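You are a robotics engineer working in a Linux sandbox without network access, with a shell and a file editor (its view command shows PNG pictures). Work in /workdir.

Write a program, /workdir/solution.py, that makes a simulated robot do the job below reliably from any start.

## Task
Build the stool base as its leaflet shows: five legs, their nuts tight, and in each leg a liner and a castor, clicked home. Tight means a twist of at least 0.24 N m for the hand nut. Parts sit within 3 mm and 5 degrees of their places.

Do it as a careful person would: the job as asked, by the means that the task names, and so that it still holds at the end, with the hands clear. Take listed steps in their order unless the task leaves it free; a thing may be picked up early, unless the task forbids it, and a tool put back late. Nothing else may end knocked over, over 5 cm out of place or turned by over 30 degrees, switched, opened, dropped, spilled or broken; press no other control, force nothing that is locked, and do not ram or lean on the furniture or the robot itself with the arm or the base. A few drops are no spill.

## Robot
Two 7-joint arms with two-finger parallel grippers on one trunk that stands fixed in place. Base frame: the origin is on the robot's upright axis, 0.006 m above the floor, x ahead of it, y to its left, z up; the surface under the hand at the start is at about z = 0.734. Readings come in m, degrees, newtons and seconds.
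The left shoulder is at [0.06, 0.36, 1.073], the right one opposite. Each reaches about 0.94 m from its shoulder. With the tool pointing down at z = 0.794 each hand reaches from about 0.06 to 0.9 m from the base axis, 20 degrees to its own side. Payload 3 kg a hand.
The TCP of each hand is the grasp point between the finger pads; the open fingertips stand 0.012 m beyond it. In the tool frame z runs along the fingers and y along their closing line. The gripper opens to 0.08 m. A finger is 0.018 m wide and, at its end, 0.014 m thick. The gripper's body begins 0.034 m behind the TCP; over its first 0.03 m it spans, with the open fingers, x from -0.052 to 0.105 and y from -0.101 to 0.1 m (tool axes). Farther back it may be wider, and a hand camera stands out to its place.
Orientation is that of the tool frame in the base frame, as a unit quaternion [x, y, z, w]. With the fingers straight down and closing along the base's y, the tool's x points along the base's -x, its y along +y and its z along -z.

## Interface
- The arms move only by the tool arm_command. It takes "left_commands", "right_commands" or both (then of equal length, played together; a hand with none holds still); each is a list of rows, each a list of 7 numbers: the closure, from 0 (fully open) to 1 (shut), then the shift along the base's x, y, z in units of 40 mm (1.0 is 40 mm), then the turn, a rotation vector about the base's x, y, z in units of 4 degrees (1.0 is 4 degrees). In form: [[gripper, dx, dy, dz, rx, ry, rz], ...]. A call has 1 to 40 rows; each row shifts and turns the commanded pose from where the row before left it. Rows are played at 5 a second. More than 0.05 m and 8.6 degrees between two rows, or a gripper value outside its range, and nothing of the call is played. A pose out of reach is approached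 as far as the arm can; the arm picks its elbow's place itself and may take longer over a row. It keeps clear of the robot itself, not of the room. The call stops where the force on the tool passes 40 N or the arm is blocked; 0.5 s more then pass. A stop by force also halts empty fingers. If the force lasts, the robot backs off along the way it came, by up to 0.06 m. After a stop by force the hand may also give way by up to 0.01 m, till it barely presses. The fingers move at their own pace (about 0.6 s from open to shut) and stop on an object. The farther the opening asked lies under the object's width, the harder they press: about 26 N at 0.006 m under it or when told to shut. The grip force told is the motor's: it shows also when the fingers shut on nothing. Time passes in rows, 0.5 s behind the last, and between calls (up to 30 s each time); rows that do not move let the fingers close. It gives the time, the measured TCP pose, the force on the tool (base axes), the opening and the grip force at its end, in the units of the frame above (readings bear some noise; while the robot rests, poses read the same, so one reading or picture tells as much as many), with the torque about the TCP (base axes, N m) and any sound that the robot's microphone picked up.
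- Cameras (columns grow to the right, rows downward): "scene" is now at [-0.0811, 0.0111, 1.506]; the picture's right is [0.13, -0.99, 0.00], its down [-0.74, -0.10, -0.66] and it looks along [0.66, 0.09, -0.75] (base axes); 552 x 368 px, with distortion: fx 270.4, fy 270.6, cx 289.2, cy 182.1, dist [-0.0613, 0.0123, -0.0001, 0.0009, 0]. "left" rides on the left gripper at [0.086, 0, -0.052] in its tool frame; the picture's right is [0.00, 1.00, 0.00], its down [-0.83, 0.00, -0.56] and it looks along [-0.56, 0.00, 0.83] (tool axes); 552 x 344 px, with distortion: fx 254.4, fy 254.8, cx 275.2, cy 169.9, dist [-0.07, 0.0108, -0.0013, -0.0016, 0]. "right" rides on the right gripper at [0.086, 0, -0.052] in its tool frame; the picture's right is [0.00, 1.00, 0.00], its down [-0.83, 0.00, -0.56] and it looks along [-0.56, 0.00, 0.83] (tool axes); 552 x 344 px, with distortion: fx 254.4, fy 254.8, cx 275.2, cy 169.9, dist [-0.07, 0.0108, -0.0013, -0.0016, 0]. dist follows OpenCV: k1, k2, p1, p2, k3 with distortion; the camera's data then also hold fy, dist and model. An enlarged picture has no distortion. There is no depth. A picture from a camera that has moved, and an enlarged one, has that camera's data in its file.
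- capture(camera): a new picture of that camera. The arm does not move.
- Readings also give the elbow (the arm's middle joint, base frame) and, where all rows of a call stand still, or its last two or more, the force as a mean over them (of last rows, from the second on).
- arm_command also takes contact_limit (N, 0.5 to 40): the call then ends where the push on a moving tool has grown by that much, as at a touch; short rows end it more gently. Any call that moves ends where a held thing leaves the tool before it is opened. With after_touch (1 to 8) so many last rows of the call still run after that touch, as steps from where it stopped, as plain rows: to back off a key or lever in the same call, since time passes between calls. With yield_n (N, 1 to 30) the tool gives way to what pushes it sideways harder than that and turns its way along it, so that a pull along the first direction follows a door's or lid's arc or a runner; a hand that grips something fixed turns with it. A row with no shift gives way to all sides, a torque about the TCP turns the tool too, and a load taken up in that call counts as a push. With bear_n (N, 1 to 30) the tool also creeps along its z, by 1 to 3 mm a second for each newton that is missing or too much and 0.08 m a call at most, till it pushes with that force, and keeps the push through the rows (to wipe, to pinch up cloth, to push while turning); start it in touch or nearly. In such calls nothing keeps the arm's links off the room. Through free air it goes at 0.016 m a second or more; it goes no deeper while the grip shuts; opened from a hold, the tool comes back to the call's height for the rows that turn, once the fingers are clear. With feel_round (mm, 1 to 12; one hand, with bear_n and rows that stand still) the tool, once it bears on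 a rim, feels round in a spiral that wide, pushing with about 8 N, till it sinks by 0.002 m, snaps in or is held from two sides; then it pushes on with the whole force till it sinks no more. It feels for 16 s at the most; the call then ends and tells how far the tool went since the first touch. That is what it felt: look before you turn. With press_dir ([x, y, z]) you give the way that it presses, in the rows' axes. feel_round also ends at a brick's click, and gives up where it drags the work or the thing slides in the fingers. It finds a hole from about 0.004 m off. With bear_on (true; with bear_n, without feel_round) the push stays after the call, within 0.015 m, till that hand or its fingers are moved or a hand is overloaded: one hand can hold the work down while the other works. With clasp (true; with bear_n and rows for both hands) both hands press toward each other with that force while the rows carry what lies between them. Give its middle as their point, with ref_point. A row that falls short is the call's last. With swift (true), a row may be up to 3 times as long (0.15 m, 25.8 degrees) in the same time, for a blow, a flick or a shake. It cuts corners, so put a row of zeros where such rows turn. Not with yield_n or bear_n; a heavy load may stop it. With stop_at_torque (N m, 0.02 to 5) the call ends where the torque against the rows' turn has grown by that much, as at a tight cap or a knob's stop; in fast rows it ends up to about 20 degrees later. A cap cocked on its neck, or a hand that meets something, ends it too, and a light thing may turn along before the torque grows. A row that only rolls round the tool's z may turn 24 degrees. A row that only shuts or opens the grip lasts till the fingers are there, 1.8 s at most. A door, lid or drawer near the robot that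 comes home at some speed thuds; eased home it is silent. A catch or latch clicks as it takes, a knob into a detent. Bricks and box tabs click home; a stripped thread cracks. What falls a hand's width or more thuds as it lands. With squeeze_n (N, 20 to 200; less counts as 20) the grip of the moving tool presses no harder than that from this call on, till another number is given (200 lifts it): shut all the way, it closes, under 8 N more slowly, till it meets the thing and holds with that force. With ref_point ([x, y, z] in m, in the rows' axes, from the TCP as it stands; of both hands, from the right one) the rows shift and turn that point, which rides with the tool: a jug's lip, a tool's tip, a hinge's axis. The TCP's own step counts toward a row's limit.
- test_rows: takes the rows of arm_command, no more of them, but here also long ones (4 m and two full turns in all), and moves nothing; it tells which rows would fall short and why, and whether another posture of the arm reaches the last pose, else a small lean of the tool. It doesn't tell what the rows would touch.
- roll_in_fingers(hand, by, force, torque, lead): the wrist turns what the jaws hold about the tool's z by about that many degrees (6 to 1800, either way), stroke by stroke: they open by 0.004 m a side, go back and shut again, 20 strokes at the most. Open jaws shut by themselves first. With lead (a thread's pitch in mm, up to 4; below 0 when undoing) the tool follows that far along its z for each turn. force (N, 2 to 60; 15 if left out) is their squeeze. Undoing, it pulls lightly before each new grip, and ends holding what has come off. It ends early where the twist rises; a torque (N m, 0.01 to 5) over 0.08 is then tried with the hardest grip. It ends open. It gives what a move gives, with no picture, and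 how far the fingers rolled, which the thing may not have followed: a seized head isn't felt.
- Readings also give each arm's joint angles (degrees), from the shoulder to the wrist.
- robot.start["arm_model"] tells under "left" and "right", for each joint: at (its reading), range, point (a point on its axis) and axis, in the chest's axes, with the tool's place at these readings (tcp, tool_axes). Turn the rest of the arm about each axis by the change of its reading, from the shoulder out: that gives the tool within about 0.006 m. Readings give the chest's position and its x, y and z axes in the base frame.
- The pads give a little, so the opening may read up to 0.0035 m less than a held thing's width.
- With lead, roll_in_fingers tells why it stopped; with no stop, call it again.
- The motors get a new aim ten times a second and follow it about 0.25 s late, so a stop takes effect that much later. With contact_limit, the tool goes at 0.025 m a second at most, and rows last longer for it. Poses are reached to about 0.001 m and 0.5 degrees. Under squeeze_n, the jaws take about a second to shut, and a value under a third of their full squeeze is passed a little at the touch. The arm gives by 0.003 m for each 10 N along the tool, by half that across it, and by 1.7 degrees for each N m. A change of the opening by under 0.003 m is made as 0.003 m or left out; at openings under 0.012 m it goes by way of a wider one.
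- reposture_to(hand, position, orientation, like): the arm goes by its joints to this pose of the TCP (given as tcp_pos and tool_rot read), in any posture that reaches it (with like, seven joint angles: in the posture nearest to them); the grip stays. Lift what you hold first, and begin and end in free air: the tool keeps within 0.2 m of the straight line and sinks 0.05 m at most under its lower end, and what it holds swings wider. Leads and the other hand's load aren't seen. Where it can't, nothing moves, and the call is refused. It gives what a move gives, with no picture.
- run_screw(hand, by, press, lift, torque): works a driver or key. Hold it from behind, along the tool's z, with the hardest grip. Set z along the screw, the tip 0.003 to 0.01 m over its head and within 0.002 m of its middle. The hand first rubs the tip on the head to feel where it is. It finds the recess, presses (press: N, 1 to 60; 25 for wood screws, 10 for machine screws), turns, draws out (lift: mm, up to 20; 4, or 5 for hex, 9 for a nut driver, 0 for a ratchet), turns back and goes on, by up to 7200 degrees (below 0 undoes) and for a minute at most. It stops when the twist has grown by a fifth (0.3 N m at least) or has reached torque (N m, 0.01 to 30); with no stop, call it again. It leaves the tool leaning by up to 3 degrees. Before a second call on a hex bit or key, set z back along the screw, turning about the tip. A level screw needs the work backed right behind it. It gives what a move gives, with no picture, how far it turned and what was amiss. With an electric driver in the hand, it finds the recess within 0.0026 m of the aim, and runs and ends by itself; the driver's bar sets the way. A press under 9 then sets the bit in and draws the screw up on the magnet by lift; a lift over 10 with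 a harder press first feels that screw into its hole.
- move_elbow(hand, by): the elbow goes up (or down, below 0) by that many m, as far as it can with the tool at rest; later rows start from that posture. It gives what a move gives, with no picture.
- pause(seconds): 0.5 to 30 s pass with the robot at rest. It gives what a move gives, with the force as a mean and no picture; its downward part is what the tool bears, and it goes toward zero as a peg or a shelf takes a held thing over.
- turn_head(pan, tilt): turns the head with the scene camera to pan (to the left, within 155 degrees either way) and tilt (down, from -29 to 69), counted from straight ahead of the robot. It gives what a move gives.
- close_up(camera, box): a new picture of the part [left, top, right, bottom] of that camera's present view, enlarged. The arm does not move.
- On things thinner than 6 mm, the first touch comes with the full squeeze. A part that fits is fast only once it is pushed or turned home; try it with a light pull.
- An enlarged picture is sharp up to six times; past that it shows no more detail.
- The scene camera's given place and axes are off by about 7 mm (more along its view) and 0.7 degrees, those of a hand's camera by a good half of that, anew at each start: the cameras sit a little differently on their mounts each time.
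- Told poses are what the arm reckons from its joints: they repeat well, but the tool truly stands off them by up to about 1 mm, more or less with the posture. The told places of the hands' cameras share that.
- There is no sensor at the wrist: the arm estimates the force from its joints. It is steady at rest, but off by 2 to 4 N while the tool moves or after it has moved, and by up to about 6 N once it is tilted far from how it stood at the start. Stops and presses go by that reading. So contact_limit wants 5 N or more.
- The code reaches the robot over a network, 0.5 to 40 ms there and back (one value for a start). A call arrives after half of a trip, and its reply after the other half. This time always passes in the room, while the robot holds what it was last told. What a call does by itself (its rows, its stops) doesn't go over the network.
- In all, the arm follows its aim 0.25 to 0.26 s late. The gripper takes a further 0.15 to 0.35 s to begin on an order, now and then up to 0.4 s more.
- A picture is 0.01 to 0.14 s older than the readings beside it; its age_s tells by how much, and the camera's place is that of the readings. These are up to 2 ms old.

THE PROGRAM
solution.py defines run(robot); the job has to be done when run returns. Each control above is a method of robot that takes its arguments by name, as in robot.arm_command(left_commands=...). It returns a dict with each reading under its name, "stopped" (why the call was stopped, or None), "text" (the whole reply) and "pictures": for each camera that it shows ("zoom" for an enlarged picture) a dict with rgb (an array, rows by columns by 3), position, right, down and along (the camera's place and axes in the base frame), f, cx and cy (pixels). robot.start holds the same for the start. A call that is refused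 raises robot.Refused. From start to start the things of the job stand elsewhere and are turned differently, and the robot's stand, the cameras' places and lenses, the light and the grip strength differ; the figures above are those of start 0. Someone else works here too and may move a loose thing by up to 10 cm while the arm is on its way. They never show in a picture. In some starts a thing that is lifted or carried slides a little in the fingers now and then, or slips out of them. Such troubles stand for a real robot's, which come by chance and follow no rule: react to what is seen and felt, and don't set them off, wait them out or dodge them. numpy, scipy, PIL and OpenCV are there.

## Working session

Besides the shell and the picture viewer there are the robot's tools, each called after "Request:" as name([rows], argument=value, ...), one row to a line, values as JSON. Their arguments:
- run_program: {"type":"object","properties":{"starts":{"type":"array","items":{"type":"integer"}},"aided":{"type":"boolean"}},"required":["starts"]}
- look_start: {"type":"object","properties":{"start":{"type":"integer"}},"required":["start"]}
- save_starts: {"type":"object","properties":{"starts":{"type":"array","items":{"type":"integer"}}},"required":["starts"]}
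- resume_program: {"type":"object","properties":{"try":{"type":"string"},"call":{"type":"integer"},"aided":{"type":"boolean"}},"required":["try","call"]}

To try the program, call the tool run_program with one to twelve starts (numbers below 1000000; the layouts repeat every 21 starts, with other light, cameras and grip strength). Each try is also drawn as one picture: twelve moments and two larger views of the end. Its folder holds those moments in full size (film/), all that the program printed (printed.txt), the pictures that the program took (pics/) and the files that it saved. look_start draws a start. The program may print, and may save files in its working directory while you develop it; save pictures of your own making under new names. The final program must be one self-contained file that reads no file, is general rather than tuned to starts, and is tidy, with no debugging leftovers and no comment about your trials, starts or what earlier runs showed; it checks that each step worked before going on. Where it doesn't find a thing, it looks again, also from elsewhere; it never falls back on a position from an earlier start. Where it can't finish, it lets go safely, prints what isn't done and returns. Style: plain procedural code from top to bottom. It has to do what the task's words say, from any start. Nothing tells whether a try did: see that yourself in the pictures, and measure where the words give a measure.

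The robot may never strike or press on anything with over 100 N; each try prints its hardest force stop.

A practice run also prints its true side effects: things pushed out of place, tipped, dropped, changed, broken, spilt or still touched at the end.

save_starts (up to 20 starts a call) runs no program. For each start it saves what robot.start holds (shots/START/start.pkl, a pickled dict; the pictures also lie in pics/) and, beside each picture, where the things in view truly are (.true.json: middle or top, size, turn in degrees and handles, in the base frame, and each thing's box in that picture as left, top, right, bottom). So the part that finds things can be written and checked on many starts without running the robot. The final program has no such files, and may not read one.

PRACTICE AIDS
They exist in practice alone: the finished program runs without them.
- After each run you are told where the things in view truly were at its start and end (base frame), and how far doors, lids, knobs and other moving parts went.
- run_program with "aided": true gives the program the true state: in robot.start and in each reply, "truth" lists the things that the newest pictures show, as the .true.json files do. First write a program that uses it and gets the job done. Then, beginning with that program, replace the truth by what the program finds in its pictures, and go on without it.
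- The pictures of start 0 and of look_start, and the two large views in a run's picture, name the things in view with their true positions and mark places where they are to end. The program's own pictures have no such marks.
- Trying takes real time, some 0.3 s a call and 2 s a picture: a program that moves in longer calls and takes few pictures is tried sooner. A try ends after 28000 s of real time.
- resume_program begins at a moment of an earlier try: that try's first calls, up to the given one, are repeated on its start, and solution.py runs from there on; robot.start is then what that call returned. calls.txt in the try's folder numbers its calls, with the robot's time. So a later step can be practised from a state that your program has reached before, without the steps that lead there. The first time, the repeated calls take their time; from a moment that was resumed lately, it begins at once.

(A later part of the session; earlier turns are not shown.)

```bash
cd /workdir/src; cat s4_arm.py s5_seats.py s6_survey.py
```

```text
# ---------------------------------------------------------------- the arms

class Setback(Exception):
    """A step did not work; the job goes on from a fresh look."""


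def note(reply):
    """Keeps the readings, counts the sounds heard and lets what is held follow its hand."""
    heard = " ".join(text for text in reply["text"].splitlines() if text.startswith("heard"))
    SOUNDS.update(click="snap" in heard or "click" in heard, pop="pop" in heard)
    READINGS.update(reply)
    for hand, arm in ARMS.items():
        if arm.get("load"):
            arm["load"]["pose"] = tool(hand) @ arm["hold"]
    return reply


def tool(hand):
    pose = frame(*READINGS[hand + "_tcp_pos"])
    pose[:3, :3] = Rotation.from_quat(READINGS[hand + "_tool_rot"]).as_matrix()
    return pose


def joints(hand):
    return np.array(READINGS[hand + "_joint angles"], float)


def opening(hand):
    return READINGS[hand + "_opening"]


def read_start(start):
    note(start)
    CAMERAS["scene"] = dict(lens=start["pictures"]["scene"], error=np.eye(4))
    for hand in HANDS:
        arm = ARMS[hand] = {key: np.array(value, float) for key, value in start["arm_model"][hand].items()}
        arm["point"] += start["chest position"]
        arm["rest"] = frame(*arm["tcp"] + start["chest position"])
        arm["rest"][:3, :3] = Rotation.from_matrix(arm["tool_axes"].T).as_matrix()
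        arm["sense"] = np.sign(arm["axis"][6] @ arm["rest"][:3, 2])
        arm.update(aim=tool(hand), closure=0.0, load=None, parked=False)
        lens = start["pictures"][hand]
        CAMERAS[hand] = dict(lens=lens, error=np.eye(4), mount=inv(tool(hand)) @ camera_pose(lens))


def forward(hand, angles):
    """The tool's poses and the arm's Jacobians (a row for each joint) at these postures."""
    arm = ARMS[hand]
    poses, points, axes = np.tile(np.eye(4), (len(angles), 1, 1)), [], []
    for axis, point, turn in zip(unit(arm["axis"]), arm["point"], np.radians(angles - arm["at"]).T[..., None, None]):
        points.append(apply(poses, point))
        axes.append(poses[:, :3, :3] @ axis)
        skew = np.cross(np.eye(3), axis)
        poses[:, :3, :3] = poses[:, :3, :3] @ (np.eye(3) + np.sin(turn) * skew + (1 - np.cos(turn)) * (skew @ skew))
        poses[:, :3, 3] = points[-1] - poses[:, :3, :3] @ point
    poses, points, axes = poses @ arm["rest"], np.stack(points, 1), np.stack(axes, 1)
    return poses, np.concatenate([np.cross(axes, poses[:, None, :3, 3] - points), axes], 2)


def postures(hand, targets):
    """Elbow-up joint angles for tool poses, and their strain: infinite out of reach or by the other shoulder."""
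    arm = ARMS[hand]
    low, high = np.array([[-120, -60, -80, 30, -140, -20, -999], [120, 95, 80, 158, 140, 140, 999]])
    angles = np.tile([0.0, 25, 0, 110, 0, 50, -45], (len(targets), 1))
    angles[:, 0] = heading(apply(targets, (0, 0, -0.2)) - arm["point"][0]) * arm["axis"][0, 2]
    poses, jacobians = forward(hand, angles)
    angles[:, 6] += np.degrees((twist_to(poses, targets) * jacobians[:, 6])[:, 3:].sum(1))
    weights, swivel = np.array([1, 1, 1, 0.25, 0.25, 0.25, 0.02]), np.tile(np.eye(7)[:, 2:3], (len(targets), 1, 1))
    for _ in range(25):
        poses, jacobians = forward(hand, angles)
        error = np.c_[twist_to(poses, targets), -np.radians(angles[:, 2])] * weights
        slopes = np.concatenate([jacobians, swivel], 2) * weights
        normal = slopes @ slopes.swapaxes(1, 2) + (1e-5 + 0.2 * (error ** 2).sum(1))[:, None, None] * np.eye(7)
        angles = (angles + np.degrees(np.linalg.solve(normal, slopes @ error[..., None])[..., 0])).clip(low, high)
    angles[:, 6] = (angles[:, 6] + 225) % 360 - 225
    apart = norm((apply(targets, (0, 0, -0.2)) - arm["point"][0] * (1, -1, 1))[:, :2], axis=1)
    beyond = np.c_[(55 - angles[:, 3]) / 15, (angles[:, 3] - 145) / 12, (20 - angles[:, 5]) / 25,
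                   (np.abs(angles[:, 4]) - 50) / 70, (np.abs(angles[:, 6] + 45) - 135) / 20, (0.48 - apart) / 0.06]
    reached = (norm(error[:, :6], axis=1) < 0.0005) & (np.abs(angles[:, 6] + 45) < 159) & (apart > 0.36)
    return angles, np.where(reached, (beyond.clip(0) ** 2).sum(1), np.inf)


def upright(x=0.0, y=0.0, z=0.0, yaw=0.0):
    """The tool pointing down; at yaw 0 its camera is on the robot's side."""
    return frame(x, y, z, pitch=180, yaw=yaw)


def misgivings(poses):
    """A cost for tool poses like those at which something went wrong."""
    return sum(2 * np.exp(-norm((poses - failed)[:, :3] * (1.5, 1.5, 1.5, 30), axis=(1, 2)) ** 2) for failed in FAILED)


def check_load(hand):
    """A part that has left the fingers will first be looked for straight below."""
    part = ARMS[hand]["load"]
    if part and (opening(hand) < 0.004 or "left the tool" in str(READINGS["stopped"])):
        fall = np.arange(0, -0.5, -0.002)[:, None] * UP
        landed = distance(spot(part) + fall, obstacles(part)) < SHAPES[part["kind"]]["rest"]
        part.update(pose=shifted(part["pose"], fall[landed.argmax()]), seat=None, sure=False)
        ARMS[hand]["load"] = None
        raise Setback(f"the {part['kind']} has slipped out of the fingers")


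def play(robot, hand, steps, **options):
    """Plays twists as rows and keeps track of the commanded pose."""
    arm = ARMS[hand]
    rows = [np.r_[arm["closure"], step[:3] / 0.04, np.degrees(step[3:]) / 4].tolist() for step in steps]
    reply = note(robot.arm_command(**{hand + "_commands": rows}, **options))
    for step in steps:
        arm["aim"] = moved(arm["aim"], step)
    if reply["stopped"] or "out of reach" in reply["text"]:
        arm["aim"] = tool(hand)
    check_load(hand)
    return reply


def steps_to(start, end, stride):
    twist = twist_to(start, end)
    count = min(40, 1 + int(max(norm(twist[:3]) / stride, np.degrees(norm(twist[3:])) / 7)))
    return [twist / count] * count


def glide(robot, hand, target, stride=0.015, **options):
    """Goes straight to the pose. Tells whether it got there without being stopped."""
    return not play(robot, hand, steps_to(ARMS[hand]["aim"], target, stride), **options)["stopped"]


def trim(robot, hand, target):
    """Takes out what the arm's friction has left of a move through free air."""
    for _ in range(4):
        error = twist_to(tool(hand), target)
        if norm(error[:3] * (1, 1, 0.5)) < 0.0003 or norm(error[:3]) > 0.005:
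            break
        play(robot, hand, [error * (0.8, 0.8, 0.8, 0.5, 0.5, 0.5)])


def jaws(robot, hand, width, **options):
    ARMS[hand]["closure"] = float(np.clip(1 - width / 0.08, 0, 1))
    play(robot, hand, [np.zeros(6)], **options)


def swing(robot, hand, angles, splits=3):
    """Goes to the posture by the joints. A way that is refused or curves much is gone in halves."""
    way = forward(hand, np.linspace(joints(hand), angles, 9))[0]
    pose, points = way[-1], way[:, :3, 3]
    bulge = norm(points - np.linspace(points[0], points[-1], 9), axis=1).max()
    sag = min(points[0, 2], points[-1, 2]) - points[:, 2].min()
    if bulge < 0.1 and sag < 0.02 or not splits:
        try:
            reply = note(robot.reposture_to(hand=hand, position=points[-1].tolist(), like=angles.tolist(),
                                            orientation=Rotation.from_matrix(pose[:3, :3]).as_quat().tolist()))
            ARMS[hand]["aim"] = tool(hand) if reply["stopped"] else pose
            check_load(hand)
            if reply["stopped"]:
                raise Setback(f"the {hand} arm was stopped on its way")
            return
        except robot.Refused as refusal:
            if not splits:
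                FAILED.append(pose)
                raise Setback(f"the {hand} arm has no way there ({refusal})")
    for stop in (joints(hand) + angles) / 2, angles:
        swing(robot, hand, stop, splits - 1)


def gaps_along(hand, poses):
    """How near the hand and its load come to anything at each of these tool poses."""
    arm = ARMS[hand]
    points = skin(hand_solids(opening(hand)), 0.015)
    if arm["load"]:
        points = np.vstack([points, skin(placed(arm["hold"], SHAPES[arm["load"]["kind"]]["solids"]), 0.008)])
    return distance(apply(poses, points), obstacles(arm["load"]), 0.06).min(1)


def travel(robot, hand, target):
    """Takes the hand and its load through free air to the pose, by way of raised postures where needed."""
    (end,), (strain,) = postures(hand, target[None])
    if strain == np.inf:
        raise Setback(f"a pose is out of the {hand} arm's reach")
    start, route, widest = joints(hand), [end], -1
    routes = [route]
    for lift in np.outer((8, 16, 26), np.eye(7)[1]):
        routes += [[(start + end) / 2 - lift, end], [start - lift, end], [end - lift, end],
                   [start - lift, end - lift, end]]
    for stops in sorted(routes, key=len) if the("jig") else []:
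        path = np.vstack([np.linspace(a, b, 30) for a, b in zip([start] + stops, stops)])
        gaps = gaps_along(hand, forward(hand, path)[0])
        gone = np.minimum(np.abs(path - start).max(1), np.abs(path - end).max(1))
        spare = (gaps - np.minimum(0.03, min(gaps[0], gaps[-1], 0.012) - 0.001 + 0.001 * gone)).min()
        if spare > widest:
            route, widest = stops, spare
        if spare >= 0:
            break
    ARMS[hand]["parked"] = False
    for stop in route:
        swing(robot, hand, stop)


def low_way(hand, target):
    """Tool poses that take the held part there, as straight as can be and low over what is known to lie between."""
    start, end = ARMS[hand]["aim"], postures(hand, target[None])[0][0]
    clear = 0.06 if any(map(missing, STEPS)) else 0.015 + 0.1 * SHAPES[ARMS[hand]["load"]["kind"]]["radius"]
    count = 2 + int(max(norm((target - start)[:3, 3]) / 0.017, np.abs(end - joints(hand)).max() / 6))
    ranks, straight = np.arange(count), np.linspace(start[:3, 3], target[:3, 3], count)
    for curve in 0, 0.5, 1:
        way, low = forward(hand, np.linspace(joints(hand), end, count))[0], ranks
        way[:, :3, 3] = straight + (way[:, :3, 3] - straight) * (curve, curve, 0)
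        while len(low := low[gaps_along(hand, way[low]) < clear]):
            way[low, 2, 3] += 0.005
        way[:, 2, 3] = (way[:, 2, 3] - 0.014 * (np.abs(ranks - ranks[:, None]) - 1).clip(0)).max(1)
        angles, strain = postures(hand, way)
        if strain.max() < np.inf and np.abs(np.diff(angles, axis=0)).max() < 30:
            return [start, *way, target]
    return []


def carry(robot, hand, target):
    """Takes the held part to the pose, gently and low if it can. The elbow strays in rows and is set right."""
    way = low_way(hand, target)
    steps = [step for a, b in zip(way, way[1:]) for step in steps_to(a, b, 0.023)]
    for first in range(0, len(steps), 10):
        if play(robot, hand, steps[first:first + 10])["stopped"]:
            FAILED.append(target)
            raise Setback(f"the {hand} arm was stopped on its way")
        (angles,), (strain,) = postures(hand, ARMS[hand]["aim"][None])
        if strain < np.inf and 12 < np.abs(angles - joints(hand)).max() < 90:
            swing(robot, hand, angles)
    if norm((tool(hand) - target)[:3, 3]) > 0.005 or not way:
        travel(robot, hand, target)


def park(robot, *hands):
    """Takes these arms out of the way and out of the head's sight."""
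    for hand in hands:
        if not ARMS[hand]["parked"]:
            yaw = -42 if hand == "right" else 42
            travel(robot, hand, upright(0.35, np.copysign(0.62, yaw), 1.1, yaw))
            ARMS[hand]["parked"] = True


def take_turn(robot, hand):
    park(robot, *(other for other in HANDS if other != hand))


def look(robot, camera, point, radius):
    """An enlarged view of a ball of that radius."""
    lens = CAMERAS[camera]["lens"]
    told = camera_pose(lens) if camera == "scene" else tool(camera) @ CAMERAS[camera]["mount"]
    local = apply(inv(told @ CAMERAS[camera]["error"]), point)
    slant, size = local[:2] / local[2], np.array(lens["rgb"].shape[1::-1])
    middle = lens["f"] * slant * (1 + lens["dist"][0] * slant @ slant) + (lens["cx"], lens["cy"])
    half = size / 2 * np.clip(2 * radius * lens["f"] * norm(local) / local[2] ** 2 / size[1], 1 / 6, 1)
    middle = middle.clip(half, size - half)
    reply = robot.close_up(camera=camera, box=np.rint(np.r_[middle - half, middle + half]).astype(int).tolist())
    screens = [] if camera == "scene" else placed(tool(camera), hand_solids(opening(camera))[:5])
    return dict(make_view(camera, reply["pictures"]["zoom"], screens), target=point)



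# ---------------------------------------------------------------- the seats

def base_of(kind, seat):
    """The thing that takes such a part."""
    return the({"liner": "leg", "castor": "liner"}[kind], seat) if kind in ("liner", "castor") else the("hub")


def mouth(kind, seat):
    """Where the part's nose enters: the top of the stud, of the leg's socket or of the liner."""
    spoke, base = the("hub")["pose"] @ SPOKES[seat], base_of(kind, seat)
    if kind in ("leg", "nut"):
        return spoke @ frame(0.055, 0, 0.06)
    if base is None:
        return spoke @ frame(0.215, 0, 0.048 if kind == "liner" else 0.056)
    return frame(*apply(base["pose"], (0.08, 0, 0.012) if kind == "liner" else (0, 0, 0.004)))


def home(kind, seat, yaw=0):
    return mouth(kind, seat) @ frame(z=-SHAPES[kind]["depth"], yaw=yaw) @ inv(frame(*SHAPES[kind]["nose"]))


def homes(kind, seat):
    """The poses to choose from. A leg is laid a shade clockwise, as tightening turns the hub that way under it."""
    return np.array([home(kind, seat, yaw) for yaw in ([-0.3] if kind == "leg" else range(0, 360, 15))])


def proud(part, seat):
    """How far the part's nose is from its home, as a vector."""
    nose = SHAPES[part["kind"]]["nose"]
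    return apply(part["pose"], nose) - apply(home(part["kind"], seat), nose)


def seat_of(part):
    """The number of the seat that the part has entered and sits straight in, if any."""
    kind = part["kind"]
    for seat in range(5):
        off = proud(part, seat)
        askew = kind == "leg" and norm(spot(part) - home(kind, seat)[:3, 3]) > 0.0025 and not the("nut", seat)
        if (base_of(kind, seat) and norm(off[:2]) < 0.005 and -0.012 < off[2] < SHAPES[kind]["depth"] - 0.003
                and part["pose"][2, 2] > 0.98 and not askew):
            return seat
    return None


def room_for(kind, *seats):
    """The solids of the parts to come, whichever way they will face."""
    return solids_of([dict(kind=kind, pose=pose) for seat in seats for pose in homes(kind, seat)[::6]])


# ---------------------------------------------------------------- keeping track of the table

AREAS = [(x, y, 0.02) for y in (0.42, 0.12, -0.3) for x in (-0.13, 0.13)]
FREE = (0.01, 0.01, 0.01, 10, 10, 10)
NEAR = (0.004, 0.004, 0.004, 10, 10, 10)
LEVEL = (0.01, 0.01, 0.01, 0.01, 0.01, 10)


def find_jig(robot):
    """Finds the hub on its jig, and with it how the cameras really sit."""
    park(robot, *HANDS)
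    pan, tilt = READINGS["head pan, tilt"]
    for turn in (0, 25, -25):
        if turn:
            note(robot.turn_head(pan=pan + turn, tilt=tilt))
            CAMERAS["scene"]["lens"] = robot.capture(camera="scene")["pictures"]["scene"]
        view = look(robot, "scene", apply(camera_pose(CAMERAS["scene"]["lens"]), UP), 1)
        hub = find_hub(view, on_level(view, view["centre"][None], 0.75)[0], 0.3, attitudes("hub", False))
        views = [look(robot, "scene", spot(hub) + 0.03 * UP, 0.09)]
        hub = find_hub(views[0], spot(hub), 0.05, attitudes("hub", False))
        if hub["score"] > 0.35:
            break
    else:
        raise Setback("the hub is nowhere to be seen")
    middle, pads = spot(hub) + 0.035 * UP, []
    tiles = [look(robot, "scene", area, 0.16) for area in apply(hub["pose"], AREAS)]
    for hand in HANDS:
        take_turn(robot, hand)
        ahead = frame(*middle, yaw=heading(middle - ARMS[hand]["point"][0]))
        for back, side, z, yaw, lean in ((0.1, -0.05, 0.13, 70, 10), (0.12, 0, 0.1, 0, 0), (0.12, 0, 0.16, 0, 22),
                                         (0.1, 0.05, 0.13, -70, 10), (0.07, 0, 0.12, 180, 30)):
            poses = np.array([ahead @ frame(-back, side, z, pitch=8 * i - lean) @ upright(yaw=yaw) for i in range(6)])
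            travel(robot, hand, poses[np.argmin(postures(hand, poses)[1] + range(6))])
            views.append(look(robot, hand, middle, 0.085))
        pads.append(dict(kind="pads", pose=tool(hand), only_in=dict(look(robot, hand, middle, 1), screens=[])))
    THINGS[:] = hub, dict(hub, kind="jig")
    fit_cameras(views, tiles + [pad["only_in"] for pad in pads], pads)


def look_closely(robot, point, radius, spared=None, seen_from=()):
    """A view from a hand's camera, with a free line of sight and from another side than before."""
    poses = np.array([frame(*point, pitch=lean, yaw=toward) @ upright(yaw=yaw) @ frame(0.02, 0, -0.07 - 0.7 * radius)
                      for lean, toward in [(0, 0), *product((20, 40), range(0, 360, 45))] for yaw in range(0, 360, 30)])
    solids = obstacles(spared)
    unknown = placed(the("jig")["pose"], [box(frame(), 2, 3, 0.13)])
    points = skin(hand_solids(0.08), 0.025)
    for _ in range(5):
        near = distance(apply(poses, points), solids + unknown).min(1) < 0.025
        poses[near] = poses[near] @ frame(0.01, 0, -0.02)
    poses, choices = poses[~near], []
    eyes = (poses @ CAMERAS["left"]["mount"])[:, :3, 3]
    covered = np.mean([hidden(eyes, point + 0.4 * radius * spoke[:3, 0] + 0.005 * UP, solids, 0) for spoke in SPOKES], 0)
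    cost = 4 * covered + 3 * (1 + poses[:, 2, 2]) + 10 * (unit(eyes - point)[:, 2] - 0.8) ** 2 + misgivings(poses)
    for view in seen_from:
        cost += 10 * np.maximum(unit(eyes - point) @ unit(eye_of(view)[:3, 3] - point) - 0.65, 0)
    for hand in HANDS:
        angles, strain = postures(hand, poses)
        choices.append(cost + 0.5 * strain + np.abs(angles - joints(hand)).max(1) / 150 + ARMS[hand]["parked"])
    side, best = cheapest(np.array(choices))
    take_turn(robot, HANDS[side])
    travel(robot, HANDS[side], poses[best])
    return look(robot, HANDS[side], point, radius)


def cheapest(costs):
    return np.unravel_index(costs.argmin(), costs.shape)


def find_stem(castor, views):
    """A castor whose wheels stand over a hole has its stem hidden in it; any other shows it."""
    holes = [apply(the("jig")["pose"], (-0.2053 + 0.076 * i, 0.399, 0.024)) for i in range(5)]
    for hole in holes + [spot(t) + 0.004 * UP for t in THINGS if t["kind"] == "liner"]:
        for ahead in np.outer((1, -1), np.cross(castor["pose"][:3, 1], UP)):
            if norm(spot(castor) - hole - 0.013 * ahead - 0.032 * UP) < 0.007 and norm(ahead) > 0.97:
                castor["pose"] = frame(*spot(castor), yaw=heading(ahead))
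                return
    sweep_stem(castor, views, others(castor), obstacles(castor))
    fit([castor], views, FREE, others(castor), (0.002, 0.001, 0.001))


def inspect(robot, part, follow=True):
    """Measures the part from two sides, once more if it turns up far off. One that isn't there is struck off."""
    kind, around, views, before = part["kind"], others(part), [], dict(part)
    for _ in range(2):
        views.append(look_closely(robot, spot(part), SHAPES[kind]["radius"] + 0.02, part, views))
    guesses = [dict(part)] + [locate(kind, view, spot(part), 0.025, around) for view in views]
    guesses += [dict(guess, pose=guess["pose"] @ frame(yaw=yaw))
                for guess in guesses for yaw in {"leg": [180], "nut": [15, 30]}.get(kind, [])]
    for guess in guesses:
        fit([guess], views, FREE, around, (0.007, 0.005, 0.003, 0.002, 0.001, 0.001))
    part.update(max(guesses, key=evidence))
    if kind == "nut" and part["pose"][2, 2] < 0:
        part["pose"] = part["pose"] @ frame(roll=180)
    if kind == "castor":
        find_stem(part, views)
    elif part["pose"][2, 2] > 0.96:
        level = dict(part, pose=frame(*spot(part), yaw=heading(part["pose"][:3, 0])))
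        fit([level], views, LEVEL, around, (0.003, 0.002, 0.001, 0.001))
        if level["score"] > part["score"] - 0.04:
            part.update(level)
    expected = not before.get("new") and norm(spot(part) - spot(before)) < 0.005
    part.update(sure=True, new=False, seat=seat_of(part))
    strayed = max(off_centre(view, spot(part)) for view in views) > 0.7
    if part["score"] < SHAPES[kind]["least"] * (0.7 if expected else 1) or not has_room(part) or strayed and not follow:
        THINGS[:] = around
        DECOYS.append(before)
    elif strayed:
        part["new"] = True
        inspect(robot, part, False)


def has_room(part):
    """Whether the part is thought to lie above the table, where no other part does."""
    gap = distance(spot(part)[None], solids_of(parts(others(part))))[0]
    height = (spot(part) - spot(the("jig")))[2] - TABLE_Z
    return min(gap, height + 0.006) > 0.7 * SHAPES[part["kind"]]["rest"] - 0.002


def parts(things):
    return [thing for thing in things if thing["kind"] in STEPS]


def missing(kind):
    return 5 - sum(thing["kind"] == kind for thing in THINGS)


def off_centre(view, point):
    return np.abs(2 * project(view, point) / view["image"].shape[1::-1] - 1).max()


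def promise(find):
    """How likely the find is a part: less so where close looks have found none."""
    letdowns = sum(decoy["kind"] == find["kind"] and norm(spot(decoy) - spot(find)) < 0.025 for decoy in DECOYS)
    return (find["score"] - 0.24) * np.sqrt(find["seen"]) / 2 ** letdowns


def sightings(kind, view):
    """The places where this view shows something like such a part and no part is known, the likeliest first."""
    jig, eye, solids, known = the("jig")["pose"], eye_of(view)[:3, 3], obstacles(), solids_of(parts(THINGS))
    match, places = search(kind, view, frame(*view["target"]), 0.26, attitudes(kind, False))
    best = match.max(0) * in_picture(view, project(view, places))
    is_peak = (best == cv2.dilate(best, np.ones((25, 25)))) & (best > 0.13)
    for point in places[is_peak][np.argsort(-best[is_peak])]:
        ray = point + np.arange(0.06, -0.04, -0.002)[:, None] * (eye - point) / (eye - point)[2]
        point = ray[np.argmax(distance(ray - SHAPES[kind]["rest"] * UP, solids) < 0)]
        x, y, _ = apply(inv(jig), point)
        if (abs(x) < 0.31 and -0.475 < y < 0.8 and looks_right(view, kind, point)
                and not hidden(point[None], eye, known + view["screens"], 0)[0]):
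            yield point


def candidates(kind, views):
    """What may be the missing parts of this kind, the likeliest first."""
    finds = []
    for view in views:
        for point in islice(sightings(kind, view), missing(kind) + 4):
            finds.append(max((locate(kind, view, point, 0.012, THINGS, attitudes(kind, thorough), 4, NEAR)
                              for thorough in {"leg": [False], "castor": [False, True]}.get(kind, [True])), key=evidence))
            fit(finds[-1:], [other for other in views if off_centre(other, point) < 1], NEAR, THINGS)
    return [find for find in finds if find["score"] > 0.7 * SHAPES[kind]["least"]]


def survey(robot):
    """Checks that the loose parts lie where they did, and looks for the missing: with the head, then the hands."""
    park(robot, *HANDS)
    areas = apply(the("jig")["pose"], AREAS)
    views = [look(robot, "scene", area, 0.16) for area in areas]
    for part in parts(THINGS):
        if part.get("fast") or part["kind"] == "leg" and part.get("seat") is not None and the("nut", part["seat"]):
            continue
        seen = dict(part)
        fit([seen], [min(views, key=lambda view: off_centre(view, spot(part)))], (0.001, 0.001, 0.001, 1, 1, 1),
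            others(part))
        part["sure"] &= seen["score"] > 0.25 and norm(spot(seen) - spot(part)) < 0.005
    for part in parts(THINGS):
        if not part["sure"]:
            inspect(robot, part)
    for with_hands in (False, True):
        if with_hands and any(map(missing, STEPS)):
            for area, tile in zip(areas, views[:]):
                SWEEPS.append(look_closely(robot, area, 0.2, None, [tile] + SWEEPS[-len(areas)::-len(areas)][:2]))
                views.append(SWEEPS[-1])
        for kind in filter(missing, ("leg", "castor", "liner", "nut")):
            finds = candidates(kind, views)
            for _ in range(missing(kind) + 4):
                finds = sorted(filter(has_room, finds), key=promise)
                if finds and missing(kind):
                    THINGS.append(dict(finds.pop(), sure=False, new=True))
                    inspect(robot, THINGS[-1])
```

```bash
cd /workdir/src; cat s7_plan.py s9_run.py
```

```text
# ---------------------------------------------------------------- planning the grasps

# Ways to come at a grip: turned about the tool's x (the closing fingers set the part right), with a gap, at a cost.
APPROACHES = [(frame(), 0.006, 0), (frame(), 0.0025, 1.5), (frame(roll=15), 0.006, 3), (frame(roll=-15), 0.006, 3)]


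def tips_at(place, tilt):
    """The frame of a grip that leans by tilt and whose fingers end at the place."""
    side = np.copysign(0.009, tilt)
    return place @ frame(side * (1 - abs(tilt) / 45) ** 2, pitch=tilt) @ frame(-side, 0, 0.012)


def grip_frames(kind):
    """Where the part can be gripped: frames (y across the fingers, z toward the wrist), widths and costs."""
    if kind == "leg":
        return [(tips_at(frame(x, 0, z), tilt), 0.032, (x / 0.07) ** 2 + extra) for z, extra in ((-0.009, 0), (-0.003, 1))
                for x in np.linspace(-0.06, 0.045, 8) for tilt in range(-50, 51, 10)]
    if kind == "castor":
        faces = [(frame(x, pitch=pitch) @ frame(z=back), 0.0448, 80 * back)
                 for x, back in ((-0.013, 0), (0, 0), (0, 0.012)) for pitch in range(0, 360, 10)]
        leans = [(0, quarter + lean, 0) for quarter in range(0, 360, 90) for lean in (30, 38, 45, 52, 60)]
        leans += [(side * 0.0157, side * lean, 0) for side in (-1, 1) for lean in range(0, 181, 15)]
        leans += [(side * 0.0157, side * lean, 0.007) for side in (-1, 1) for lean in (45, 135)]
        return faces + [(frame(y=y, pitch=pitch) @ frame(pitch=lean, yaw=90) @ frame(z=back), 0.05, 0.3 + 400 * back)
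                        for y, lean, back in leans for pitch in range(0, 180, 15)]
    bottom, width, yaws = ((0.0065, 0.0303, np.arange(22.5, 360, 45)) if kind == "nut"
                           else (0.0026, 0.0255, range(0, 360, 15)))
    ends = [(tips_at(frame(roll=roll, yaw=yaw) @ frame(z=-bottom), tilt), width, 0)
            for roll in (0, 180) for yaw in yaws for tilt in (0, 10, 20, 30, 38, 45, 52)]
    return ends + [(frame(pitch=tilt, yaw=yaw) @ frame(z=0.005), width, 0) for yaw in yaws for tilt in (70, 90, 110)]


@lru_cache(maxsize=None)
def grips(kind):
    """The tool's poses in the part's frame, the widths, and the costs of carrying and of fitting the part so."""
    model = SHAPES[kind]
    found = [(place @ upright(yaw=yaw), width, cost) for place, width, cost in grip_frames(kind) for yaw in (0, 180)]
    poses, widths, costs = (np.array(column, float) for column in zip(*found))
    for width in set(widths):
        same = np.flatnonzero(widths == width)
        gaps = distance(apply(inv(poses[same]), skin(model["solids"], 0.005)), hand_solids(width + 0.008)).min(1)
        costs[same[gaps < 0.002]] = np.inf
    poses, widths, costs = poses[costs < np.inf], widths[costs < np.inf], costs[costs < np.inf]
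    eyes = poses @ CAMERAS["left"]["mount"]
    sight = apply(inv(eyes), model["nose"] + 0.021 * UP * (kind == "leg"))
    unseen = np.abs(sight[:, 1]) > 0.55 * sight[:, 2]
    if kind == "castor":
        unseen |= hidden(eyes[:, :3, 3], np.array(model["nose"]), model["solids"][:4], 0)
    lever = norm((poses[:, :3, 3] - model["nose"])[:, :2], axis=1)
    return poses, widths, costs, 5.0 * unseen + {"castor": 100 * lever, "leg": (lever / 0.065) ** 4}.get(kind, 0)


def way_out(pose):
    """The steepest way off a part that passes between the open fingers."""
    closing = pose[..., :3, 1]
    return unit(UP - closing * closing[..., 2:])


def stand_off(pose):
    return shifted(pose, 0.045 * way_out(pose) - 0.04 * pose[..., :3, 2])


@lru_cache(maxsize=None)
def hand_skin(width):
    solids = hand_solids(width)
    return skin(solids[:2], 0.005), skin(solids[2:4], 0.007), skin(solids[4:9], 0.016), skin(solids[9:], 0.03)


def with_shadows(solids):
    """The solids and the room under them, from where there is no way straight up."""
    return list(solids) + [(shifted(place, -drop * UP), size) for place, size in solids for drop in (0.02, 0.04, 0.06)
                           if place[2, 3] - drop > spot(the("jig"))[2] + 0.01]


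def effort(poses, widths, solids):
    """What it costs each hand to work at these tool poses: infinitely much where it can't."""
    shape, widths, poses = poses.shape[:-2], np.broadcast_to(widths, poses.shape[:-2]).ravel(), poses.reshape(-1, 4, 4)
    lean, slant = np.degrees(np.arccos(-poses[:, 2, 2].clip(-1, 1))), np.abs(poses[:, 2, 1])
    costs = np.tile(np.where((lean < 62) & (slant < 0.55), (lean / 50) ** 1.3 + 2 * slant, np.inf), (2, 1))
    costs += misgivings(poses)
    for (side, hand), targets in product(enumerate(HANDS), (poses, stand_off(poses))):
        stretch = norm(targets[:, :3, 3] - ARMS[hand]["point"][0], axis=1)
        costs[side] += np.where(stretch < 1.02, np.maximum(stretch - 0.7, 0), np.inf)
        open_ = costs[side] < np.inf
        if open_.any():
            costs[side, open_] += postures(hand, targets[open_])[1] / 2
    solids = with_shadows(solids)
    for width in set(widths):
        tips, shafts, body, wrist = hand_skin(width)
        for targets, points, least, ample in (
                (poses, tips, -0.0005, 0.001), (poses, shafts, 0.001, 0.006), (poses, body, 0.007, 0.02),
                (poses, wrist, 0.007, 0.02), (stand_off(poses), body, 0.007, 0.01)):
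            open_ = (costs.min(0) < np.inf) & (widths == width)
            if open_.any():
                gaps = distance(apply(targets[open_], points), solids, ample).min(1)
                costs[:, open_] += np.where(gaps < least, np.inf, (ample - gaps) / (ample - least))
    return costs.reshape(2, *shape)


def picking(part, to_come=()):
    """For each hand and grip: the cost of picking the part up, and the best approach."""
    poses, widths, costs, _ = grips(part["kind"])
    solids, way_up = obstacles(part) + list(to_come), np.arange(0.01, 0.09, 0.01)[:, None, None] * UP
    overlap = -distance(skin(solids_of([part]), 0.005) + way_up, solids_of(parts(others(part))) + list(to_come)).min()
    if overlap > 0.002 and part.get("seat") is None:
        costs = costs + np.inf
    ways = np.array([effort(part["pose"] @ poses @ turn, widths + 2 * gap, solids) + costs + extra
                     for turn, gap, extra in APPROACHES[:4 if part["kind"] in ("leg", "castor") else 2]])
    return ways.min(0), ways.argmin(0)


def setting(part, goals, wanted):
    """For each hand, goal and wanted grip: the cost of having the part there."""
    poses, widths, _, _ = grips(part["kind"])
    costs = np.full((2, len(goals), len(poses)), np.inf)
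    costs[..., wanted] = effort(goals[:, None] @ poses[wanted], widths[wanted] + 0.012, obstacles(part))
    return costs


def resting_places(part):
    """Free spots where the part is in no leg's way. For each, the poses in which it may lie there."""
    jig, kind = the("jig"), part["kind"]
    rests = {"leg": [frame(z=0.012)], "nut": [frame(z=0.0085)], "liner": [frame(z=0.02), frame(z=0.013, pitch=90)],
             "castor": [frame(z=0.0224, roll=90), frame(z=0.0224, roll=-90),
                        frame(z=0.025, pitch=-85), frame(z=0.025, pitch=56)]}[kind]
    grid = [*product(np.arange(-0.19, 0.15, 0.015), np.arange(-0.4, 0.22, 0.015), [0]),
            *product(np.arange(-0.22, -0.13, 0.02), np.arange(0.52, 0.63, 0.02), [TABLE_Z]),
            *product(np.arange(-0.167, 0.07, 0.076), [0.31], [0.024])]
    points = apply(jig["pose"], grid)
    solids = solids_of([jig])[1:] + solids_of(others(part, jig)) + room_for("leg", *range(5)) + room_for("castor", *range(5))
    room = distance(points + 0.024 * UP, solids, 0.09)
    room[-4:] = distance(points[-4:] + 0.024 * UP, solids[1:], 0.09)
    room -= 0.03 * norm(points - spot(jig) + (0.15, 0, 0), axis=1)
    body, places = skin(SHAPES[kind]["solids"], 0.01), []
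    while room.max() > 0.03 and len(places) < 16:
        point = points[room.argmax()]
        room[norm(points - point, axis=1) < 0.11] = 0
        poses = np.array([frame(*point, yaw=yaw) @ rest for rest in rests for yaw in range(0, 360, 30)])
        on_rack = point[2] > spot(jig)[2] + 0.01
        places.append(poses[distance(apply(poses, body), solids[int(on_rack):]).min(1) > 0.014])
    return [poses for poses in places if len(poses)]


def plan_direct(part, seat, picks):
    """The cheapest way to take the part to its seat in one go."""
    goals = homes(part["kind"], seat)
    costs = picks + setting(part, goals, picks.min(0) < np.inf).min(1) + grips(part["kind"])[3]
    side, grip = cheapest(costs)
    return dict(cost=costs.min(), side=side, grip=grip, seat=seat, goals=goals)


def plan_halt(part, picks, finishes, seats):
    """The cheapest halt, on a free spot or in one of these seats, from which a finishing grip can be had."""
    kind, best = part["kind"], dict(cost=np.inf)
    wanted = (picks.min(0) < picks.min() + 3) | (finishes.min(0) < finishes.min() + 3)
    for seat, goals in [(None, poses) for poses in resting_places(part)] + [(s, homes(kind, s)[::2]) for s in seats]:
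        there = setting(part, goals, wanted)
        first = there + picks[:, None] + (0 if seat is None else 1 + grips(kind)[3])
        first += 1.5 * norm(goals[0, :3, 3] - spot(part))
        costs = 1.2 + first + (there + finishes[:, None]).min((0, 2)).clip(None, 20)[:, None]
        side, goal, grip = cheapest(costs)
        if costs.min() < best["cost"]:
            best = dict(cost=costs.min(), side=side, grip=grip, seat=seat, goals=goals[goal:goal + 1])
    return best


def in_the_way(kind, seat, margin):
    """The loose parts within the margin of the room for this one, and those that it would shut in."""
    room, blockers, shut_in = room_for(kind, seat), [], []
    for part in loose(*STEPS):
        gap = distance(skin(solids_of([part]), 0.005) + 0.01 * UP * (kind == "leg"), room, 0.1).min()
        if gap < margin:
            blockers.append(part)
        elif (gap < 0.1 and kind in ("leg", "castor") and not part.get("halted")
              and picking(part, room)[0].min() > picking(part)[0].min() + 4):
            shut_in.append(part)
    return blockers, shut_in


def best_move(group, clearing, kind, seat, margin):
    """The cheapest move of one of these parts: toward the seat or, when clearing, out of the way."""
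    best, options = dict(cost=np.inf), [(part, *picking(part)) for part in group]
    options = sorted((option for option in options if option[1].min() < np.inf), key=lambda option: option[1].min())
    for halting, (part, picks, approaches) in product((True,) if clearing else (False, True), options):
        if halting and best["cost"] < 7:
            break
        if halting:
            _, _, carrying, fitting = grips(part["kind"])
            finishes, spare = np.tile(carrying + fitting, (2, 1)), []
            if not clearing:
                finishes += setting(part, homes(kind, seat), fitting < np.inf).min(1)
                spare = [s for s in range(5) if kind in ("leg", "castor") and base_of(kind, s) and not the(kind, s)
                         and s != seat and all(other is part for other in sum(in_the_way(kind, s, margin), []))]
            move = plan_halt(part, picks, finishes, spare) if finishes.min() < np.inf else best
        else:
            move = plan_direct(part, seat, picks)
        if move["cost"] < best["cost"]:
            best = dict(move, part=part, approach=APPROACHES[approaches[move["side"], move["grip"]]])
    return best


def plan_nudge(part):
    """A short push with the shut fingers that takes the part toward more room and better reach, never to an edge."""
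    own, solids, strokes, costs = solids_of([part]), obstacles(part), [], []
    body, front = skin(own, 0.008) + 0.003 * UP, apply(the("jig")["pose"], (-0.12, 0, 0))
    inland = placed(the("jig")["pose"], [box(frame(), 0.4, 0.84, 1)])
    for yaw in range(0, 360, 15):
        way = frame(yaw=yaw)[:3, 0]
        behind = spot(part) + 0.002 * UP - np.arange(0, 0.13, 0.002)[:, None] * way
        start = behind[np.argmax(distance(behind, own) > 0.013)]
        crowding = np.mean(distance(body + 0.03 * way, solids) < 0)
        before, after = distance(spot(part) + np.outer((0, 0.03), way), inland, 1.0)
        for tilt, side in product(range(-45, 46, 15), (0, 180)) if after < max(before, 0) else ():
            pose = tips_at(frame(*start, yaw=yaw), tilt) @ upright(yaw=side)
            strokes.append([pose, shifted(pose, 0.018 * way), shifted(pose, 0.036 * way)])
            costs.append(40 * crowding - 2 * way @ unit(front - spot(part)))
    strokes = np.array(strokes)
    costs = costs + effort(strokes[:, 0], 0.0, obstacles()) + effort(strokes[:, 1:], 0.0, solids).max(-1)
    side, best = cheapest(costs)
    return dict(cost=costs.min(), side=side, part=part, stroke=strokes[best])


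def plan(kind, seat, margin):
    """The next move toward having such a part in the seat.

    What is in its way goes first. Where no grip can be had, a neighbour is taken away or the part is nudged.
    """
    blockers, shut_in = in_the_way(kind, seat, margin)
    wanted = blockers or loose(kind)
    neighbours = [part for part in loose(*STEPS) if not part.get("halted")
                  and any(0 < norm(spot(part) - spot(other)) < 0.12 for other in wanted)]
    for group in blockers + shut_in, wanted, neighbours:
        usable = [part["kind"] for part in group] == [kind] or group is wanted and not blockers
        move = best_move(group, group is neighbours or not usable, kind, seat, margin)
        if move["cost"] < np.inf:
            return move
    for part in wanted:
        move = plan_nudge(part)
        if move["cost"] < np.inf and (blockers or setting(part, homes(kind, seat), slice(None)).min() < np.inf):
            return move
    raise Setback(f"no way was found to bring a {kind} there")


# ---------------------------------------------------------------- the job

ORDER = (2, 3, 4, 1, 0)   # the far seats first, so that nothing has to be reached over


def is_done(kind, seat):
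    part = the(kind, seat)
    if part and kind == "nut" and not the("leg", seat).get("fast"):
        return False
    return part is not None and (kind == "leg" or part.get("fast", False))


def next_job(tries):
    """The first step that is still open, at its first seat. A seat that gives trouble waits for the others."""
    jobs = [(kind, seat) for step, kind in enumerate(STEPS) for seat in ORDER if tries[kind, seat] < 15
            and not is_done(kind, seat) and all(is_done(earlier, seat) for earlier in STEPS[:step])]
    return min(jobs, key=lambda job: (STEPS.index(job[0]), tries[job] // 5), default=None)


def advance(robot, kind, seat, margin):
    """Brings such a part to the seat, or makes the one that is there fast."""
    part = the(kind, seat)
    if not part:
        carry_out(robot, plan(kind, seat, margin))
    elif not part.get("fast"):
        {"nut": tighten, "liner": press_liner, "castor": press_castor}[kind](robot, part)
    else:
        straighten(robot, the("leg", seat))


def free_hands(robot):
    for hand in HANDS:
        if ARMS[hand]["load"]:
            put_aside(robot, hand)
        elif ARMS[hand]["closure"] == 1:
            jaws(robot, hand, 0.06)


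def build(robot):
    """Works through the steps, with a look over the table before each and after every setback."""
    tries, setbacks, surveyed = Counter(), Counter(), None
    while job := next_job(tries):
        kind, seat = job
        try:
            if surveyed != kind:
                free_hands(robot)
                survey(robot)
                surveyed = kind
                continue
            advance(robot, kind, seat, 0.008 + 0.006 * (setbacks[job] % 5))
        except (Setback, robot.Refused) as setback:
            print(f"{kind} {seat + 1}: {setback}")
            setbacks[job] += 1
            surveyed = None
            if missing(kind) and not the(kind, seat):
                THINGS.append(dict(kind=kind, pose=home(kind, seat), sure=False))
        tries[job] += 1
        if SOUNDS.pop("pop", 0):
            surveyed = None
            for castor in filter(None, (the("castor", seat) for seat in ORDER)):
                castor.update(fast=False, sure=False)


def run(robot):
    read_start(robot.start)
    try:
        find_jig(robot)
        build(robot)
        free_hands(robot)
        park(robot, *HANDS)
    except (Setback, robot.Refused) as setback:
        print(f"Stopped: {setback}.")
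    undone = [f"{kind} {seat + 1}" for kind in STEPS for seat in range(5) if not is_done(kind, seat)]
    print("Not done: " + ", ".join(undone) if undone else "The stool base is built.")
```

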